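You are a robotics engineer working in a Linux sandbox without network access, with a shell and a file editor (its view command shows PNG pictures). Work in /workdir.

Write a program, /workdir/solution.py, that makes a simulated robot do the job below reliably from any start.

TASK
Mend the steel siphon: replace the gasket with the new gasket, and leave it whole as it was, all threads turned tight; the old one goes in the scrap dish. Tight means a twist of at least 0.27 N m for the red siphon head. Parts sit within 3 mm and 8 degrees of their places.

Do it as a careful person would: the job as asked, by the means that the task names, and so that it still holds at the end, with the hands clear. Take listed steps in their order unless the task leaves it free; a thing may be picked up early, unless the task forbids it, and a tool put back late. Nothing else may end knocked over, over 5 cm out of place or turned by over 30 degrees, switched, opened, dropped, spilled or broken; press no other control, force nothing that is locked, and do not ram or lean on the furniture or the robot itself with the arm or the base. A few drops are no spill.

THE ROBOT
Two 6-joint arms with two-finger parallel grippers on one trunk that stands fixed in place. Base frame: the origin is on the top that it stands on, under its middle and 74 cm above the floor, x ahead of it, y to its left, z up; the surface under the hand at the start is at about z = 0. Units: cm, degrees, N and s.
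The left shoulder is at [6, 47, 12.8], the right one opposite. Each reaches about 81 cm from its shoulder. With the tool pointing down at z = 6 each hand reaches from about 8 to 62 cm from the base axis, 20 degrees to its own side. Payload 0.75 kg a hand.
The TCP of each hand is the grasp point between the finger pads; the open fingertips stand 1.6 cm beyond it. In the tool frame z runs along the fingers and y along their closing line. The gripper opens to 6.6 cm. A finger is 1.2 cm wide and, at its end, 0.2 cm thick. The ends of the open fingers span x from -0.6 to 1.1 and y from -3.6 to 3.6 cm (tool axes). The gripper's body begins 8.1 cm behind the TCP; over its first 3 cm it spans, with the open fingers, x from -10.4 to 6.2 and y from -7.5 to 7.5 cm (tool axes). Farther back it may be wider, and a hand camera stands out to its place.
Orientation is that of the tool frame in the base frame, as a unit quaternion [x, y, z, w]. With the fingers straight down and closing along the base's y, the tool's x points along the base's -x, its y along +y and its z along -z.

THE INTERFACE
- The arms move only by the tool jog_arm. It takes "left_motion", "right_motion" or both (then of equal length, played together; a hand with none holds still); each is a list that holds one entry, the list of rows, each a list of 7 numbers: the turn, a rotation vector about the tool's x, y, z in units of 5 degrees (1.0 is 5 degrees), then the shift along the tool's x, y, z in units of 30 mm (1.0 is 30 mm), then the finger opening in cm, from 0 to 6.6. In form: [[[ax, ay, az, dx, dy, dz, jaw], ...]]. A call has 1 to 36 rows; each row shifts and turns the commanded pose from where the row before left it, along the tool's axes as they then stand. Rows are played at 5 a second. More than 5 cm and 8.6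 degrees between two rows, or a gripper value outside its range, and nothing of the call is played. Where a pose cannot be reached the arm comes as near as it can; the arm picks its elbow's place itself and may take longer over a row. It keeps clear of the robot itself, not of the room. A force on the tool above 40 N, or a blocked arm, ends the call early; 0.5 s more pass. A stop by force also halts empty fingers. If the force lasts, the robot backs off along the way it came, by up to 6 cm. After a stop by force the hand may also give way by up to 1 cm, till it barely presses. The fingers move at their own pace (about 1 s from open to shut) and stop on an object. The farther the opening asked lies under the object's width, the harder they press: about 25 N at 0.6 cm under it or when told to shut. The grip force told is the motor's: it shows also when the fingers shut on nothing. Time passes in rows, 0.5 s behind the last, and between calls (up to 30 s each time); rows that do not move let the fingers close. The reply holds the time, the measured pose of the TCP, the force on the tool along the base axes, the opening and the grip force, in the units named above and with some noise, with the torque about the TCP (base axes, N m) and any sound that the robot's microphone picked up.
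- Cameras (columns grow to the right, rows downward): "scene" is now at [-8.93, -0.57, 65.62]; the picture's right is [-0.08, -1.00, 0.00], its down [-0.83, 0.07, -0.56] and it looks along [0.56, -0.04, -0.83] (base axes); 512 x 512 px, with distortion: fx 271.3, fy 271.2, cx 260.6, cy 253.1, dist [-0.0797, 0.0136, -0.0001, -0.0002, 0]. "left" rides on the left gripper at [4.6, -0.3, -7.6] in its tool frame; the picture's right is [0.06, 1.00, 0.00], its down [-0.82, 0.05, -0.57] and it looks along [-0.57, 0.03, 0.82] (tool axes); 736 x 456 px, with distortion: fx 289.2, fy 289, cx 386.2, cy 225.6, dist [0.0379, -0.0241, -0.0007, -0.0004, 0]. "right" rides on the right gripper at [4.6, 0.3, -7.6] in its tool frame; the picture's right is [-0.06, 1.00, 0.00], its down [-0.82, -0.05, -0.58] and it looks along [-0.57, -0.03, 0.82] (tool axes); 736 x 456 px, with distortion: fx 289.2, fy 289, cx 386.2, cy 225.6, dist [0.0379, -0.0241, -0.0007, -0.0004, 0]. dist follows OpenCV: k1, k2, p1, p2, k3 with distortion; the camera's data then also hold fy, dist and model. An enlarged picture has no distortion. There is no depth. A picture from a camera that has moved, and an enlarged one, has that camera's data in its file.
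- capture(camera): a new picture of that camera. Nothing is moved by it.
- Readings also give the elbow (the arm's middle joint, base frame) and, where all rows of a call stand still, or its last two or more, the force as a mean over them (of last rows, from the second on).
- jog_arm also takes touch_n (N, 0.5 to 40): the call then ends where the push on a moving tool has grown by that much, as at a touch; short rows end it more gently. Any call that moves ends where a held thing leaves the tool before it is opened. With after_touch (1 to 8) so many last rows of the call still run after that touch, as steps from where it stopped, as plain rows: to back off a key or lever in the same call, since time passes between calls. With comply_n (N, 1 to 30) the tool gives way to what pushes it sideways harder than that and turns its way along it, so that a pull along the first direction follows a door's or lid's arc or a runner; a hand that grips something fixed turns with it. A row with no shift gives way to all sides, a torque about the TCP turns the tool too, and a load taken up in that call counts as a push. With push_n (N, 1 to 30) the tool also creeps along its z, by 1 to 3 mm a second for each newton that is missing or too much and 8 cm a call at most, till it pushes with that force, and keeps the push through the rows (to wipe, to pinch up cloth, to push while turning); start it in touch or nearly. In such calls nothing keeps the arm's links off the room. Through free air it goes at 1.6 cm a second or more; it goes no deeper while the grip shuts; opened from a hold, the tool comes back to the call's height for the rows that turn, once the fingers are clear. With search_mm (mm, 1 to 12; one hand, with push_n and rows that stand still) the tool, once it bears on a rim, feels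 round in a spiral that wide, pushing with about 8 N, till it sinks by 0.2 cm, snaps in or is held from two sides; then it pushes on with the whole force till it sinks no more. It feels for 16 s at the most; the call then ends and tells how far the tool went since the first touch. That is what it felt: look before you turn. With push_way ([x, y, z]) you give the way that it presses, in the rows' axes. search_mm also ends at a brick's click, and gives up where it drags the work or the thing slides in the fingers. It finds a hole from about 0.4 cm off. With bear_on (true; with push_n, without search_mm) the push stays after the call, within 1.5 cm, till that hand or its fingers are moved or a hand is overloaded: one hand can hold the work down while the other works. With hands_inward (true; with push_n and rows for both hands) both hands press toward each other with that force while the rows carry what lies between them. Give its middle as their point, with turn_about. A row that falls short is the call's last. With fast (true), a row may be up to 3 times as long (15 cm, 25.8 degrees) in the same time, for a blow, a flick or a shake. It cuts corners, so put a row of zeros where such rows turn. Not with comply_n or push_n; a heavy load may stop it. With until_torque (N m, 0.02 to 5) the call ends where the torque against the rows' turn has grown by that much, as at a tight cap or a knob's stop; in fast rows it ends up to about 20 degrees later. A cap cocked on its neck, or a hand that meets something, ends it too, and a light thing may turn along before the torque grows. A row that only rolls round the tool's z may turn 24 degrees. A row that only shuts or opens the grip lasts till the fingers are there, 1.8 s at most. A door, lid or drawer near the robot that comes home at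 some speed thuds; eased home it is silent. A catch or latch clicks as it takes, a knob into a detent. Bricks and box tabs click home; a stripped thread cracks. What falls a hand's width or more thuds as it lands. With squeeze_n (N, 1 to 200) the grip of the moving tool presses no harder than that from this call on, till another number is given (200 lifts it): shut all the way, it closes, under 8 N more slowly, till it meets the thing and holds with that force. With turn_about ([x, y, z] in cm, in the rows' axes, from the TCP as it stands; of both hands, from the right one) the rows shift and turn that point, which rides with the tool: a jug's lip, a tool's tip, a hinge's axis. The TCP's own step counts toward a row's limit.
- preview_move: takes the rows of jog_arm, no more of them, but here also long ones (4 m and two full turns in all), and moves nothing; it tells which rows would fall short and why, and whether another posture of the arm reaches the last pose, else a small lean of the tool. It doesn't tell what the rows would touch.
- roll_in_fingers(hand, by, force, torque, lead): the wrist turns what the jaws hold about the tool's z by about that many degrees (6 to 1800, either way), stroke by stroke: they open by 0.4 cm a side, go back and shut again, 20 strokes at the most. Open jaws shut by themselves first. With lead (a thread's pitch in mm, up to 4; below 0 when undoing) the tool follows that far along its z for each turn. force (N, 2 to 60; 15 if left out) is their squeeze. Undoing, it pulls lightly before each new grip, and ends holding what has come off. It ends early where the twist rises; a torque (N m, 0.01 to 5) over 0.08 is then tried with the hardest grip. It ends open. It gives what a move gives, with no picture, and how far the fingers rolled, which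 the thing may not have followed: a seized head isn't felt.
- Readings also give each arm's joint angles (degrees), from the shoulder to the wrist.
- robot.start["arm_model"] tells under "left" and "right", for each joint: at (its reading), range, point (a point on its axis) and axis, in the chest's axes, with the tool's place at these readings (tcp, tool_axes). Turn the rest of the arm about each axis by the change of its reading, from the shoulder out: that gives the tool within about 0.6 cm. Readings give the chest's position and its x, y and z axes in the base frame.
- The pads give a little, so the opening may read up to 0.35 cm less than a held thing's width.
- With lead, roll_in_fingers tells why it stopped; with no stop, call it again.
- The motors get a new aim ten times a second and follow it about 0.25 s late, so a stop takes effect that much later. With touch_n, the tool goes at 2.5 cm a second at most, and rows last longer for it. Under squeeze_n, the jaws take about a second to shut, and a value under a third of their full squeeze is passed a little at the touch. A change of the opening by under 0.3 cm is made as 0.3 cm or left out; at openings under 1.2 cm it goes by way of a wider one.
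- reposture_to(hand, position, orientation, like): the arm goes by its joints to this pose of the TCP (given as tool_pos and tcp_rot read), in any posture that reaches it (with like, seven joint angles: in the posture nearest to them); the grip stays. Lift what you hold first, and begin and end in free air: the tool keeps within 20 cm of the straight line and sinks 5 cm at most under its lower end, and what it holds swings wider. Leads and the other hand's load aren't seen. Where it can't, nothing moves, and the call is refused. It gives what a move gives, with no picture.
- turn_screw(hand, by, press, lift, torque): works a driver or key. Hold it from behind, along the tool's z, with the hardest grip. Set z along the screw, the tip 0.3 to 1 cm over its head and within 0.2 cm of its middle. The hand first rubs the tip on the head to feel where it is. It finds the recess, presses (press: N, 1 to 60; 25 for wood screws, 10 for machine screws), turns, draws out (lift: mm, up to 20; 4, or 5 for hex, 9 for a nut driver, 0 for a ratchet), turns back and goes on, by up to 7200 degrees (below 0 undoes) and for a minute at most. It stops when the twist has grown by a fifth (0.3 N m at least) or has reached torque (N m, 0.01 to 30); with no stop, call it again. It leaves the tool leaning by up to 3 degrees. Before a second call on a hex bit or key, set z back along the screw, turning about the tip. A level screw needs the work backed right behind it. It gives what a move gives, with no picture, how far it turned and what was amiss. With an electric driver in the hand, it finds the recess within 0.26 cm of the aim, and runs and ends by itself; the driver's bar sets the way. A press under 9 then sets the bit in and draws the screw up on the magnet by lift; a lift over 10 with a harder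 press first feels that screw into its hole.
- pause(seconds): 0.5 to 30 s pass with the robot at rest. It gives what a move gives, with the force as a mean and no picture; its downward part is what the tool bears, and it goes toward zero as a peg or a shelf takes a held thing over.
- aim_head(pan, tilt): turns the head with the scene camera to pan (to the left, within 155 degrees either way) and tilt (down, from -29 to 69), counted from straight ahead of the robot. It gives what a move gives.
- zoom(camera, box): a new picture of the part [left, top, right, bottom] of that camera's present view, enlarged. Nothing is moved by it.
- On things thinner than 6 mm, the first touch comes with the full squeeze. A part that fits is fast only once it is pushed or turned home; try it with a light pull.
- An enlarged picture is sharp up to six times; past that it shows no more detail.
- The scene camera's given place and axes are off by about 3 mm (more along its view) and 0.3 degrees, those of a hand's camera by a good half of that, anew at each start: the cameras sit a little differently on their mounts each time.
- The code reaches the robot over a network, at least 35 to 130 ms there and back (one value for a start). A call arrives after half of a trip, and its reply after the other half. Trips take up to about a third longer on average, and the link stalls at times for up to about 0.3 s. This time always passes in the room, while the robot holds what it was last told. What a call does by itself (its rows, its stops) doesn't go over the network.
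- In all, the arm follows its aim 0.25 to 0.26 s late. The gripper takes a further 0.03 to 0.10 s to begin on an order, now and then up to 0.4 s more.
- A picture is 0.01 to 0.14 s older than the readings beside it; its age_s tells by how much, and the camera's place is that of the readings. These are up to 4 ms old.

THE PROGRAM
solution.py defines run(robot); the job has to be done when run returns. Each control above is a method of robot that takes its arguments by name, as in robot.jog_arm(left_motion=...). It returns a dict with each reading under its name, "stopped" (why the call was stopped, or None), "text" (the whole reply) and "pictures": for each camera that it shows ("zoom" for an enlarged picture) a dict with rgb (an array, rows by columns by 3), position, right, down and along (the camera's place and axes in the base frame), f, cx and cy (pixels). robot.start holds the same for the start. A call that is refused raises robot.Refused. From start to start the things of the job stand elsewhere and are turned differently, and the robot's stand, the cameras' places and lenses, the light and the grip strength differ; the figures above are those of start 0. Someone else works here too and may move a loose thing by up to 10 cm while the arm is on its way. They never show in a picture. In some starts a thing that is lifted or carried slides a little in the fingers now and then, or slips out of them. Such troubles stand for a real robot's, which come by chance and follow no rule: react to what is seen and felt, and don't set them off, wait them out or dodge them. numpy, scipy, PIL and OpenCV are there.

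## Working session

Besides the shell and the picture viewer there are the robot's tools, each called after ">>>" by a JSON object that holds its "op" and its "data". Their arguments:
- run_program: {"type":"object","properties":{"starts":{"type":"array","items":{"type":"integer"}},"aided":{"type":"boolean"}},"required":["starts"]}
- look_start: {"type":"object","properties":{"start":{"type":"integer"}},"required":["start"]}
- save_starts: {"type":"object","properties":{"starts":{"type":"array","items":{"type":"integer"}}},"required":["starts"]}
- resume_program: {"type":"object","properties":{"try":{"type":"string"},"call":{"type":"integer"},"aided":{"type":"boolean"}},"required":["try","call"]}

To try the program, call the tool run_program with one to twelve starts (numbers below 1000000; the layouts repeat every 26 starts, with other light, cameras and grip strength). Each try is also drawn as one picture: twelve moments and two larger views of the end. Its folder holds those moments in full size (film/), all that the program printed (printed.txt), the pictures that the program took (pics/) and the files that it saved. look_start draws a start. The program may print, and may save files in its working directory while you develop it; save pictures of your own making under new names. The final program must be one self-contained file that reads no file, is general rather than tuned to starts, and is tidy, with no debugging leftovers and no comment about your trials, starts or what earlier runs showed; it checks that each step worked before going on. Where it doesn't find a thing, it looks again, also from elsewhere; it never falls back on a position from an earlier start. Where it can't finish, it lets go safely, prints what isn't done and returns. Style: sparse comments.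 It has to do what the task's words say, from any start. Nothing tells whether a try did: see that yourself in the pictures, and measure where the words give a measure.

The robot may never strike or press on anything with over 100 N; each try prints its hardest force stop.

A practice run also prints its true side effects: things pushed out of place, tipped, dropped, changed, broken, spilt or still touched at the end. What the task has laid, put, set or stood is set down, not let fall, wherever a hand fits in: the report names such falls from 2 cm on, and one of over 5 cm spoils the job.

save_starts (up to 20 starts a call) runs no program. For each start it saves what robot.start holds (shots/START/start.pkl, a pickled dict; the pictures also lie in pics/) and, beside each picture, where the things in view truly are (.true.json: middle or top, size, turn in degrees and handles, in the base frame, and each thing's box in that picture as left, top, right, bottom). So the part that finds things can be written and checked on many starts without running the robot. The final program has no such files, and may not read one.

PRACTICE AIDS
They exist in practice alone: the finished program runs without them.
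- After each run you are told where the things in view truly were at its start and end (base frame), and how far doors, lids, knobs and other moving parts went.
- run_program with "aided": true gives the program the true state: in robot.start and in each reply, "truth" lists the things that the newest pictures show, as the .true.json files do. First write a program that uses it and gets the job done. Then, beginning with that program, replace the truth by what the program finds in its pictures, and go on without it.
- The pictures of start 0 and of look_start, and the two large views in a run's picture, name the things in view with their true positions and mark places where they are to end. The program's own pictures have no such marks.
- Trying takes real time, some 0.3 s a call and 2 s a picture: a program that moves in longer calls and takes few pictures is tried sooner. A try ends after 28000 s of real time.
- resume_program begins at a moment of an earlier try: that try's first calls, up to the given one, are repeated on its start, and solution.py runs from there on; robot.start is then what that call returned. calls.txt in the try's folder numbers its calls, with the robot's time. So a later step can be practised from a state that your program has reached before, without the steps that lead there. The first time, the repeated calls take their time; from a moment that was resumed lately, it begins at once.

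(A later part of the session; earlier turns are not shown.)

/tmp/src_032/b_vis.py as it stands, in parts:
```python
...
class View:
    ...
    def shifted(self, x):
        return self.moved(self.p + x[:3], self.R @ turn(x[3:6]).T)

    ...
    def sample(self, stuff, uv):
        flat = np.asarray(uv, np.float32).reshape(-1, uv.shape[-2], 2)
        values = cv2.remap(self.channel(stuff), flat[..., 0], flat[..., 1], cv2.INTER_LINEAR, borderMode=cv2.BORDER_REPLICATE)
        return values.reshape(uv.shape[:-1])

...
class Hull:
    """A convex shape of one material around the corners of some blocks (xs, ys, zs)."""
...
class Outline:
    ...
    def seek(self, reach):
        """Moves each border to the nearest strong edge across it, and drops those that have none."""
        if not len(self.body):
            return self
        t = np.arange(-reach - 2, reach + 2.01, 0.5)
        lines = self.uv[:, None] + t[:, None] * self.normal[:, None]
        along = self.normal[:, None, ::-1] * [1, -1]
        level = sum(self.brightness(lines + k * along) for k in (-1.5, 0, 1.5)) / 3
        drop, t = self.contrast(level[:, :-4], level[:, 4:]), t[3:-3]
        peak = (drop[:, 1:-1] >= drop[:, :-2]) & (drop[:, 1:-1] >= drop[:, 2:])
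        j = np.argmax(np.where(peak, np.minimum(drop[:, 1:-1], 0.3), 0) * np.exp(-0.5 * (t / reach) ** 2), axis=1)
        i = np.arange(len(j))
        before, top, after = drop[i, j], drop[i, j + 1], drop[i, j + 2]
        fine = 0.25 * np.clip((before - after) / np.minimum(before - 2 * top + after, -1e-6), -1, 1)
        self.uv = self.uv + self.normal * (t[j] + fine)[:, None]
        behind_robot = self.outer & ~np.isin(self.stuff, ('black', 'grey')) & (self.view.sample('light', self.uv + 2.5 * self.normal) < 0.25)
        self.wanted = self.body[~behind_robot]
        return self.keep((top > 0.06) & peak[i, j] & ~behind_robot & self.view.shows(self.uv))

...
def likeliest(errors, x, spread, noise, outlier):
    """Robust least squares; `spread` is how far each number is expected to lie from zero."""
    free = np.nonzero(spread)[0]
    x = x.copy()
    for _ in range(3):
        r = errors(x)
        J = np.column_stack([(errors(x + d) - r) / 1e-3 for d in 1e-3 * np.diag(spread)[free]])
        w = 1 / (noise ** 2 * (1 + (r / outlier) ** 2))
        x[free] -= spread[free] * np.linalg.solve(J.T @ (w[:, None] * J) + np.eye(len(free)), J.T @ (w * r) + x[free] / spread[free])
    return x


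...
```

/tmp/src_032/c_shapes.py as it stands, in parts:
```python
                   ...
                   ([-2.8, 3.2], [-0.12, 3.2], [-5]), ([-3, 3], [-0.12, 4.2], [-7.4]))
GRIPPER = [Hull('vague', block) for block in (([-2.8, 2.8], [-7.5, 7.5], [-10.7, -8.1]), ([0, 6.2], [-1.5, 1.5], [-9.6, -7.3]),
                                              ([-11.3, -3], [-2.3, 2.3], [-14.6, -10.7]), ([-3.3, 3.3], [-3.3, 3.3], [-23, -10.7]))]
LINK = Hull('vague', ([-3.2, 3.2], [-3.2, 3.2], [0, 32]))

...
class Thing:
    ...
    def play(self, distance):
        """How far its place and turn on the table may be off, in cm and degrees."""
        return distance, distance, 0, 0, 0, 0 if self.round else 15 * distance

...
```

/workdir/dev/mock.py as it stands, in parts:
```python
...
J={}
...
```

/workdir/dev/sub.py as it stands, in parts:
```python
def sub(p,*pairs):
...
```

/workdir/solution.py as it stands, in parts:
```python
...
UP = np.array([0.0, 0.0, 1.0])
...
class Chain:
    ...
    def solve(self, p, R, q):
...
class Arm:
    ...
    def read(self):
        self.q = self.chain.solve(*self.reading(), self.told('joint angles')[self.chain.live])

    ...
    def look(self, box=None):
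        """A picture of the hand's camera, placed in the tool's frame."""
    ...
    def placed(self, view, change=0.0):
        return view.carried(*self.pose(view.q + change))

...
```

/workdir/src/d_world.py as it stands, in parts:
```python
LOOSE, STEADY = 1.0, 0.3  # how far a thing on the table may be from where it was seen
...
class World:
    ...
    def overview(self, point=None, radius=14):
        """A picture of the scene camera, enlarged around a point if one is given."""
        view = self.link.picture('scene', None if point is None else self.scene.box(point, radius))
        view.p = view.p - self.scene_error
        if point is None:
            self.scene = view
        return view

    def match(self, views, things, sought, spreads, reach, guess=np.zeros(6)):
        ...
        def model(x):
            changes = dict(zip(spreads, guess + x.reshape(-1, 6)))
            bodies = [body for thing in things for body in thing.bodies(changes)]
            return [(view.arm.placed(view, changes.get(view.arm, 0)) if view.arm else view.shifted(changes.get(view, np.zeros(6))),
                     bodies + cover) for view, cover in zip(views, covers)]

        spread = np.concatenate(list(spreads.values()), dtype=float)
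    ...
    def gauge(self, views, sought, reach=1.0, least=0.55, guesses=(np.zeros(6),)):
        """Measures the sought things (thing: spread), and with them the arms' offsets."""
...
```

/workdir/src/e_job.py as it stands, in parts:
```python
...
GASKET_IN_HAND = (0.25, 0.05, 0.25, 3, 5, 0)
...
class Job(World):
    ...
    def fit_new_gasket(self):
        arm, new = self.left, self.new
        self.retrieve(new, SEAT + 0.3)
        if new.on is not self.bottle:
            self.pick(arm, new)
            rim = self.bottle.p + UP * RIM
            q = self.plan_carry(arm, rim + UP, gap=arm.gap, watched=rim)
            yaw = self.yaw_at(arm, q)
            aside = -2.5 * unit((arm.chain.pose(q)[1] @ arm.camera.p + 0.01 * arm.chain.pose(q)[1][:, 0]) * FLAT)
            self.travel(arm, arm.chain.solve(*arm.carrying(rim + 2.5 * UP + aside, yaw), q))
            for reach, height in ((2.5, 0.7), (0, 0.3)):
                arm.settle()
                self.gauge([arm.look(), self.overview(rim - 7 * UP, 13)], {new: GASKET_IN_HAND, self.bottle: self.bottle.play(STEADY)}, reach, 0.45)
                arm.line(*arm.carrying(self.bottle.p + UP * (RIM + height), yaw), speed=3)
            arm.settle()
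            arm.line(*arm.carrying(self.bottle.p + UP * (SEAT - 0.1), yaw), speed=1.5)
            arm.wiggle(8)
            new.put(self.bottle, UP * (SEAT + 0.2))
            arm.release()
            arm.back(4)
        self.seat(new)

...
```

```bash
cd /workdir; export OMP_NUM_THREADS=1; python3 - <<'E'
exec(open('dev/sub.py').read())
sub('src/b_vis.py',("""        behind_robot = self.outer & ~np.isin(self.stuff, ('black', 'grey')) & (self.view.sample('light', self.uv + 2.5 * self.normal) < 0.25)
""","""        dark_beyond = self.view.sample('light', self.uv + 2.5 * self.normal) < 0.25
        behind_robot = self.outer & ~np.isin(self.stuff, ('black', 'grey')) & dark_beyond
"""),("""        x[free] -= spread[free] * np.linalg.solve(J.T @ (w[:, None] * J) + np.eye(len(free)), J.T @ (w * r) + x[free] / spread[free])
""","""        curvature, slope = J.T @ (w[:, None] * J) + np.eye(len(free)), J.T @ (w * r) + x[free] / spread[free]
        x[free] -= spread[free] * np.linalg.solve(curvature, slope)
"""))
sub('src/c_shapes.py',(("GRIPPER = [Hull(","LINK = Hull("),"""GRIPPER = [Hull('vague', ([-2.8, 2.8], [-7.5, 7.5], [-10.7, -8.1])), Hull('vague', ([0, 6.2], [-1.5, 1.5], [-9.6, -7.3])),
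           Hull('vague', ([-11.3, -3], [-2.3, 2.3], [-14.6, -10.7])), Hull('vague', ([-3.3, 3.3], [-3.3, 3.3], [-23, -10.7]))]
"""))
sub('src/d_world.py',("""            return [(view.arm.placed(view, changes.get(view.arm, 0)) if view.arm else view.shifted(changes.get(view, np.zeros(6))),
                     bodies + cover) for view, cover in zip(views, covers)]
""","""            placed = [view.arm.placed(view, changes.get(view.arm, 0)) if view.arm
                      else view.shifted(changes.get(view, np.zeros(6))) for view in views]
            return [(view, bodies + cover) for view, cover in zip(placed, covers)]
"""))
sub('src/e_job.py',("""                self.gauge([arm.look(), self.overview(rim - 7 * UP, 13)], {new: GASKET_IN_HAND, self.bottle: self.bottle.play(STEADY)}, reach, 0.45)
""","""                views = [arm.look(), self.overview(rim - 7 * UP, 13)]
                self.gauge(views, {new: GASKET_IN_HAND, self.bottle: self.bottle.play(STEADY)}, reach, 0.45)
"""))
E
./mk.sh final; bash dev/mocks.sh 0.05 | cut -c1-90; awk 'length>130' solution.py | wc -l; md5sum solution.py; cp solution.py /workdir/dev/final_035.py
```

```text
built final
The gasket is replaced, the head is tight and the old gasket is in the dish.
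clock 640 jogs 353 [None, None]
The gasket is replaced, the head is tight and the old gasket is in the dish.
clock 637 jogs 354 [None, None]
The gasket is replaced, the head is tight and the old gasket is in the dish.
clock 639 jogs 353 [None, None]
Not done: taking the head off, lifting the dip tube out, taking the old gasket out, fittin
clock 379 jogs 205 [None, None]
The gasket is replaced, the head is tight and the old gasket is in the dish.
clock 723 jogs 388 [None, None]
The gasket is replaced, the head is tight and the old gasket is in the dish.
clock 675 jogs 368 [None, None]
Not done: finding the parts, taking the head off, lifting the dip tube out, taking the old
clock 284 jogs 195 [None, None]
0
e34602b73f5a5a0d4ec5d7aa34009d4d  solution.py
```

>>> {"op": "run_program", "data": {"starts": [53,54,55,56,57,58,59,60,61,62,63,64]}}

```text
start 53: the program ran to its end; ended at 996 s after 745 calls; force stops 0; side effects: none; picture: runs/035_start53/film.png
truly, at the start (base frame, cm): new gasket middle [6.2, 17.7, 0.8], turned 121.0 degrees; red siphon head middle [25.6, 4.5, 21.1], turned -90.0 degrees; scrap dish top [14.2, -13.2, 0.4], turned -84.0 degrees; steel siphon bottle middle [25.6, 5.0, 9.3], turned -90.0 degrees; tube stand middle [30.6, 25.0, 3.8], turned -90.0 degrees
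truly, at the end (base frame, cm): red siphon head middle [25.7, 4.8, 21.1], turned -92.0 degrees; gasket middle [14.4, -13.2, 1.2], turned 31.0 degrees; scrap dish top [14.2, -13.2, 0.4], turned -84.0 degrees; leaflet middle [50.8, 39.6, 13.3], turned -83.0 degrees; tube stand middle [30.6, 25.0, 3.8], turned -90.0 degrees
While tightening the head: the head is short of its tight place.
The gasket is replaced, the head is tight and the old gasket is in the dish.

start 54: the program ran to its end; ended at 913 s after 644 calls; force stops 0; side effects: none; picture: runs/035_start54/film.png
truly, at the start (base frame, cm): new gasket middle [17.9, 27.2, 0.8], turned 113.0 degrees; red siphon head middle [30.6, 9.5, 21.1], turned -90.0 degrees; scrap dish top [13.0, -9.7, 0.4], turned -92.0 degrees; steel siphon bottle middle [30.6, 10.0, 9.3], turned -90.0 degrees; tube stand middle [35.6, 30.0, 3.8], turned -90.0 degrees; leaflet middle [55.7, 42.3, 13.3], turned -84.0 degrees
truly, at the end (base frame, cm): red siphon head middle [30.4, 9.7, 21.1], turned -92.0 degrees; gasket middle [13.0, -9.9, 1.2], turned -150.0 degrees; scrap dish top [13.0, -9.7, 0.4], turned -92.0 degrees; leaflet middle [55.7, 42.3, 13.3], turned -84.0 degrees; tube stand middle [35.6, 30.0, 3.8], turned -90.0 degrees
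While tightening the head: the head is short of its tight place.
The gasket is replaced, the head is tight and the old gasket is in the dish.

start 55: the program ran to its end; ended at 705 s after 492 calls; force stops 0; side effects: none; picture: runs/035_start55/film.png
truly, at the start (base frame, cm): new gasket middle [4.9, 20.2, 0.8], turned -54.0 degrees; red siphon head middle [20.6, 9.5, 21.1], turned -90.0 degrees; scrap dish top [20.2, -22.3, 0.4], turned -89.0 degrees; leaflet middle [45.9, 32.8, 13.3], turned -100.0 degrees; tube stand middle [25.6, 30.0, 3.8], turned -90.0 degrees; steel siphon bottle middle [20.6, 10.0, 9.3], turned -90.0 degrees; scrap dish middle [20.2, -22.3, 1.3], turned -89.0 degrees
truly, at the end (base frame, cm): red siphon head middle [22.9, 13.7, 21.9], turned -101.0 degrees; gasket middle [14.6, -2.8, 0.8], turned -114.0 degrees; scrap dish top [20.2, -22.3, 0.4], turned -89.0 degrees; leaflet middle [45.9, 32.8, 13.3], turned -100.0 degrees; tube stand middle [25.6, 30.0, 3.8], turned -90.0 degrees; scrap dish middle [20.2, -22.3, 1.3], turned -89.0 degrees; steel siphon bottle middle [22.9, 14.2, 9.3], turned -64.0 degrees
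While putting the head on: the head did not show as expected.
While putting the head on: the left arm stopped: stopped in row 9 (left hand): the arm was blocked (hand on the other arm); the commanded pose is now the measured one.
While putting the head on: the bottle did not show as expected.
While putting the head on: the bottle did not show as expected.
While putting the head on: the bottle did not show as expected.
While putting the head on: the bottle did not show as expected.
Not done: putting the head on, tightening the head, putting the old gasket in the dish.

start 56: the program ran to its end; ended at 970 s after 715 calls; force stops 0; side effects: none; picture: runs/035_start56/film.png
truly, at the start (base frame, cm): new gasket middle [29.9, 18.2, 0.8], turned -175.0 degrees; red siphon head middle [20.6, 9.5, 21.1], turned -90.0 degrees; scrap dish top [20.6, -22.8, 0.4], turned -107.0 degrees; steel siphon bottle middle [20.6, 10.0, 9.3], turned -90.0 degrees; tube stand middle [25.6, 30.0, 3.8], turned -90.0 degrees; leaflet middle [46.7, 43.7, 13.3], turned -92.0 degrees; scrap dish middle [20.6, -22.8, 1.3], turned -107.0 degrees
truly, at the end (base frame, cm): red siphon head middle [20.9, 9.5, 21.1], turned -93.0 degrees; gasket middle [20.1, -22.8, 1.2], turned -150.0 degrees; scrap dish top [20.6, -22.8, 0.4], turned -107.0 degrees; leaflet middle [46.7, 43.7, 13.3], turned -92.0 degrees; tube stand middle [25.6, 30.0, 3.8], turned -90.0 degrees; scrap dish middle [20.6, -22.8, 1.3], turned -107.0 degrees
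While tightening the head: the head is short of its tight place.
The gasket is replaced, the head is tight and the old gasket is in the dish.

start 57: the program ran to its end; ended at 974 s after 681 calls; force stops 0; side effects: none; picture: runs/035_start57/film.png
truly, at the start (base frame, cm): new gasket middle [9.5, 18.8, 0.8], turned 98.0 degrees; red siphon head middle [20.6, 9.5, 21.1], turned -90.0 degrees; scrap dish top [16.2, -15.1, 0.4], turned -66.0 degrees; tube stand middle [25.6, 30.0, 3.8], turned -90.0 degrees; leaflet middle [42.3, 50.6, 13.3], turned -90.0 degrees; steel siphon bottle middle [20.6, 10.0, 9.3], turned -90.0 degrees
truly, at the end (base frame, cm): red siphon head middle [20.7, 10.0, 21.1], turned -89.0 degrees; gasket middle [16.3, -15.4, 1.2], turned -88.0 degrees; scrap dish top [16.3, -15.0, 0.4], turned -66.0 degrees; leaflet middle [42.3, 50.6, 13.3], turned -90.0 degrees; tube stand middle [25.6, 30.0, 3.8], turned -90.0 degrees
While tightening the head: the head is short of its tight place.
The gasket is replaced, the head is tight and the old gasket is in the dish.

start 58: the program ran to its end; ended at 966 s after 676 calls; force stops 0; side effects: none; picture: runs/035_start58/film.png
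truly, at the start (base frame, cm): new gasket middle [10.8, 1.3, 0.8], turned 77.0 degrees; red siphon head middle [20.6, -0.5, 21.1], turned -90.0 degrees; scrap dish top [0.1, -16.2, 0.4], turned -92.0 degrees; steel siphon bottle middle [20.6, 0.0, 9.3], turned -90.0 degrees; leaflet middle [45.3, 31.0, 13.3], turned -100.0 degrees; tube stand middle [25.6, 20.0, 3.8], turned -90.0 degrees; scrap dish middle [0.1, -16.2, 1.3], turned -92.0 degrees
truly, at the end (base frame, cm): red siphon head middle [20.5, -0.3, 21.1], turned -86.0 degrees; gasket middle [-0.4, -16.7, 1.2], turned -165.0 degrees; scrap dish top [0.1, -16.2, 0.4], turned -92.0 degrees; leaflet middle [45.3, 31.0, 13.3], turned -100.0 degrees; tube stand middle [25.6, 20.0, 3.8], turned -90.0 degrees
While putting the head on: the head did not show as expected.
The gasket is replaced, the head is tight and the old gasket is in the dish.

start 59: the program ran to its end; ended at 908 s after 614 calls; force stops 0; side effects: none; picture: runs/035_start59/film.png
truly, at the start (base frame, cm): new gasket middle [21.5, 21.3, 0.8], turned 50.0 degrees; red siphon head middle [25.6, 9.5, 21.1], turned -90.0 degrees; scrap dish top [22.3, -11.4, 0.4], turned -124.0 degrees; tube stand middle [30.6, 30.0, 3.8], turned -90.0 degrees; steel siphon bottle middle [25.6, 10.0, 9.3], turned -90.0 degrees; leaflet middle [49.4, 49.3, 13.3], turned -86.0 degrees
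truly, at the end (base frame, cm): red siphon head middle [25.6, 9.9, 21.1], turned -82.0 degrees; gasket middle [22.4, -11.3, 1.2], turned -101.0 degrees; scrap dish top [22.3, -11.4, 0.4], turned -124.0 degrees; leaflet middle [49.4, 49.3, 13.3], turned -86.0 degrees; tube stand middle [30.6, 30.0, 3.8], turned -90.0 degrees
The gasket is replaced, the head is tight and the old gasket is in the dish.

start 60: the program ran to its end; ended at 893 s after 622 calls; force stops 0; side effects: none; picture: runs/035_start60/film.png
truly, at the start (base frame, cm): new gasket middle [24.8, 36.4, 0.8], turned -150.0 degrees; red siphon head middle [25.6, 4.5, 21.1], turned -90.0 degrees; scrap dish top [21.3, -14.0, 0.4], turned -71.0 degrees; tube stand middle [30.6, 25.0, 3.8], turned -90.0 degrees; steel siphon bottle middle [25.6, 5.0, 9.3], turned -90.0 degrees; leaflet middle [50.9, 40.4, 13.3], turned -81.0 degrees
truly, at the end (base frame, cm): red siphon head middle [25.5, 4.8, 21.1], turned -88.0 degrees; gasket middle [21.1, -13.8, 1.2], turned 121.0 degrees; scrap dish top [21.3, -14.0, 0.4], turned -71.0 degrees; leaflet middle [50.9, 40.4, 13.3], turned -81.0 degrees; tube stand middle [30.6, 25.0, 3.8], turned -90.0 degrees
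The gasket is replaced, the head is tight and the old gasket is in the dish.

start 61: the program ran to its end; ended at 888 s after 637 calls; force stops 0; side effects: none; picture: runs/035_start61/film.png
truly, at the start (base frame, cm): new gasket middle [14.3, 20.9, 0.8], turned 16.0 degrees; red siphon head middle [30.6, 9.5, 21.1], turned -90.0 degrees; scrap dish top [11.9, -12.7, 0.4], turned -76.0 degrees; tube stand middle [35.6, 30.0, 3.8], turned -90.0 degrees; steel siphon bottle middle [30.6, 10.0, 9.3], turned -90.0 degrees; leaflet middle [54.7, 48.6, 13.3], turned -83.0 degrees
truly, at the end (base frame, cm): red siphon head middle [30.6, 9.8, 21.1], turned -73.0 degrees; gasket middle [11.9, -13.0, 1.2], turned 51.0 degrees; scrap dish top [11.9, -12.6, 0.4], turned -76.0 degrees; leaflet middle [54.7, 48.6, 13.3], turned -83.0 degrees; tube stand middle [35.6, 30.0, 3.8], turned -90.0 degrees
The gasket is replaced, the head is tight and the old gasket is in the dish.

start 62: the program ran to its end; ended at 850 s after 612 calls; force stops 0; side effects: none; picture: runs/035_start62/film.png
truly, at the start (base frame, cm): new gasket middle [10.0, 25.7, 0.8], turned 48.0 degrees; red siphon head middle [30.6, 9.5, 21.1], turned -90.0 degrees; scrap dish top [23.2, -5.6, 0.4], turned -74.0 degrees; steel siphon bottle middle [30.6, 10.0, 9.3], turned -90.0 degrees; tube stand middle [35.6, 30.0, 3.8], turned -90.0 degrees
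truly, at the end (base frame, cm): red siphon head middle [30.7, 9.6, 21.1], turned -91.0 degrees; gasket middle [23.2, -5.8, 1.2], turned -72.0 degrees; scrap dish top [23.2, -5.6, 0.4], turned -74.0 degrees; leaflet middle [55.4, 46.6, 13.3], turned -96.0 degrees; tube stand middle [35.6, 30.0, 3.8], turned -90.0 degrees
The gasket is replaced, the head is tight and the old gasket is in the dish.

start 63: the program ran to its end; ended at 985 s after 713 calls; force stops 0; side effects: none; picture: runs/035_start63/film.png
truly, at the start (base frame, cm): new gasket middle [14.1, 22.3, 0.8], turned 47.0 degrees; red siphon head middle [30.6, 9.5, 21.1], turned -90.0 degrees; scrap dish top [26.3, -6.2, 0.4], turned -109.0 degrees; tube stand middle [35.6, 30.0, 3.8], turned -90.0 degrees; steel siphon bottle middle [30.6, 10.0, 9.3], turned -90.0 degrees; leaflet middle [54.6, 51.5, 13.3], turned -91.0 degrees
truly, at the end (base frame, cm): red siphon head middle [30.5, 9.7, 21.1], turned -81.0 degrees; gasket middle [26.9, -6.2, 1.2], turned -59.0 degrees; scrap dish top [26.3, -6.2, 0.4], turned -109.0 degrees; leaflet middle [54.6, 51.5, 13.3], turned -91.0 degrees; tube stand middle [35.6, 30.0, 3.8], turned -90.0 degrees
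While tightening the head: the head is short of its tight place.
The gasket is replaced, the head is tight and the old gasket is in the dish.

start 64: the program ran to its end; ended at 894 s after 644 calls; force stops 0; side effects: none; picture: runs/035_start64/film.png
truly, at the start (base frame, cm): new gasket middle [18.8, 15.5, 0.8], turned -143.0 degrees; red siphon head middle [20.6, 4.5, 21.1], turned -90.0 degrees; scrap dish top [7.0, -21.4, 0.4], turned -102.0 degrees; tube stand middle [25.6, 25.0, 3.8], turned -90.0 degrees; steel siphon bottle middle [20.6, 5.0, 9.3], turned -90.0 degrees; leaflet middle [43.2, 38.6, 13.3], turned -85.0 degrees
truly, at the end (base frame, cm): red siphon head middle [20.6, 4.6, 21.1], turned -91.0 degrees; gasket middle [7.1, -21.9, 1.2], turned 149.0 degrees; scrap dish top [7.0, -21.4, 0.4], turned -102.0 degrees; leaflet middle [43.2, 38.6, 13.3], turned -85.0 degrees; tube stand middle [25.6, 25.0, 3.8], turned -90.0 degrees
The gasket is replaced, the head is tight and the old gasket is in the dish.
```

```bash
cd /workdir; ls runs/035_start55 runs/035_start55/film; ls runs/035_start55/pics | grep png | tail -60 | tr '\n' ' '; head -3 runs/035_start55/calls.txt; sed -n 355,450p runs/035_start55/calls.txt | awk '{printf "%s:%s:%s ",$1,$2,substr($4,1,4)}'
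```

```text
runs/035_start55:
calls.txt
film
film.png
pics
printed.txt
solution.py

runs/035_start55/film:
00_0s.png
01_25s.png
02_66s.png
03_116s.png
04_177s.png
05_236s.png
06_309s.png
07_404s.png
08_490s.png
09_563s.png
10_635s.png
11_705s.png
134_zoom.png 157_left.png 158_zoom.png 175_left.png 176_zoom.png 188_zoom.png 191_scene.png 197_left.png 198_zoom.png 215_scene.png 216_scene.png 229_right.png 234_right.png 244_right.png 245_zoom.png 247_scene.png 256_left.png 258_left.png 290_zoom.png 292_scene.png 298_left.png 299_zoom.png 311_scene.png 317_left.png 319_left.png 335_left.png 336_zoom.png 342_left.png 343_zoom.png 359_left.png 375_left.png 376_zoom.png 380_scene.png 386_right.png 387_zoom.png 393_right.png 394_zoom.png 410_right.png 411_scene.png 415_zoom.png 416_scene.png 425_left.png 440_scene.png 447_zoom.png 448_scene.png 455_left.png 458_left.png 474_left.png 475_zoom.png 476_zoom.png 482_left.png 483_zoom.png 484_zoom.png 490_left.png 491_zoom.png 492_zoom.png 517_zoom.png 522_zoom.png 527_zoom.png 532_zoom.png 1 0.8 s reposture_to
2 0.8 s capture
3 1.6 s reposture_to
355:506.0:jog_ 356:513.0:jog_ 357:514.1:jog_ 358:515.9:jog_ 359:520.1:jog_ 360:520.8:jog_ 361:521.6:jog_ 362:522.3:jog_ 363:523.1:jog_ 364:523.8:jog_ 365:524.6:jog_ 366:525.3:jog_ 367:526.7:jog_ 368:528.2:jog_ 369:528.3:capt 370:528.8:capt 371:531.6:jog_ 372:532.8:jog_ 373:534.0:jog_ 374:534.0:zoom 375:534.4:capt 376:536.4:jog_ 377:537.2:jog_ 378:543.9:jog_ 379:546.9:jog_ 380:547.6:jog_ 381:548.4:jog_ 382:549.1:jog_ 383:549.9:jog_ 384:549.9:capt 385:561.3:jog_ 386:562.1:repo 387:563.5:jog_ 388:564.2:repo 389:565.0:jog_ 390:571.7:jog_ 391:572.4:jog_ 392:573.2:jog_ 393:576.3:jog_ 394:578.7:repo 395:582.7:jog_ 396:583.4:jog_ 397:584.2:jog_ 398:584.2:capt 399:588.7:jog_ 400:589.5:jog_ 401:593.5:jog_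 402:595.9:repo 403:599.0:jog_ 404:600.2:jog_ 405:600.2:zoom 406:600.6:capt 407:602.9:jog_ 408:603.6:jog_ 409:610.2:jog_ 410:613.3:jog_ 411:614.0:jog_ 412:614.8:jog_ 413:614.8:capt 414:616.3:jog_ 415:617.0:jog_ 416:617.1:capt 417:620.0:jog_ 418:620.7:jog_ 419:621.5:jog_ 420:622.2:jog_ 421:622.9:jog_ 422:624.3:jog_ 423:625.9:jog_ 424:629.6:jog_ 425:635.3:jog_ 426:636.3:jog_ 427:637.0:jog_ 428:637.8:jog_ 429:638.5:jog_ 430:639.2:jog_ 431:639.3:capt 432:639.4:zoom 433:639.4:zoom 434:642.3:jog_ 435:643.0:jog_ 436:643.8:jog_ 437:644.5:jog_ 438:645.2:jog_ 439:645.3:capt 440:645.4:zoom 441:645.4:zoom 442:649.1:jog_ 443:649.8:jog_ 444:650.6:jog_ 445:651.3:jog_ 446:652.1:jog_ 447:652.1:capt 448:652.2:zoom 449:652.2:zoom 450:654.8:jog_ 
```

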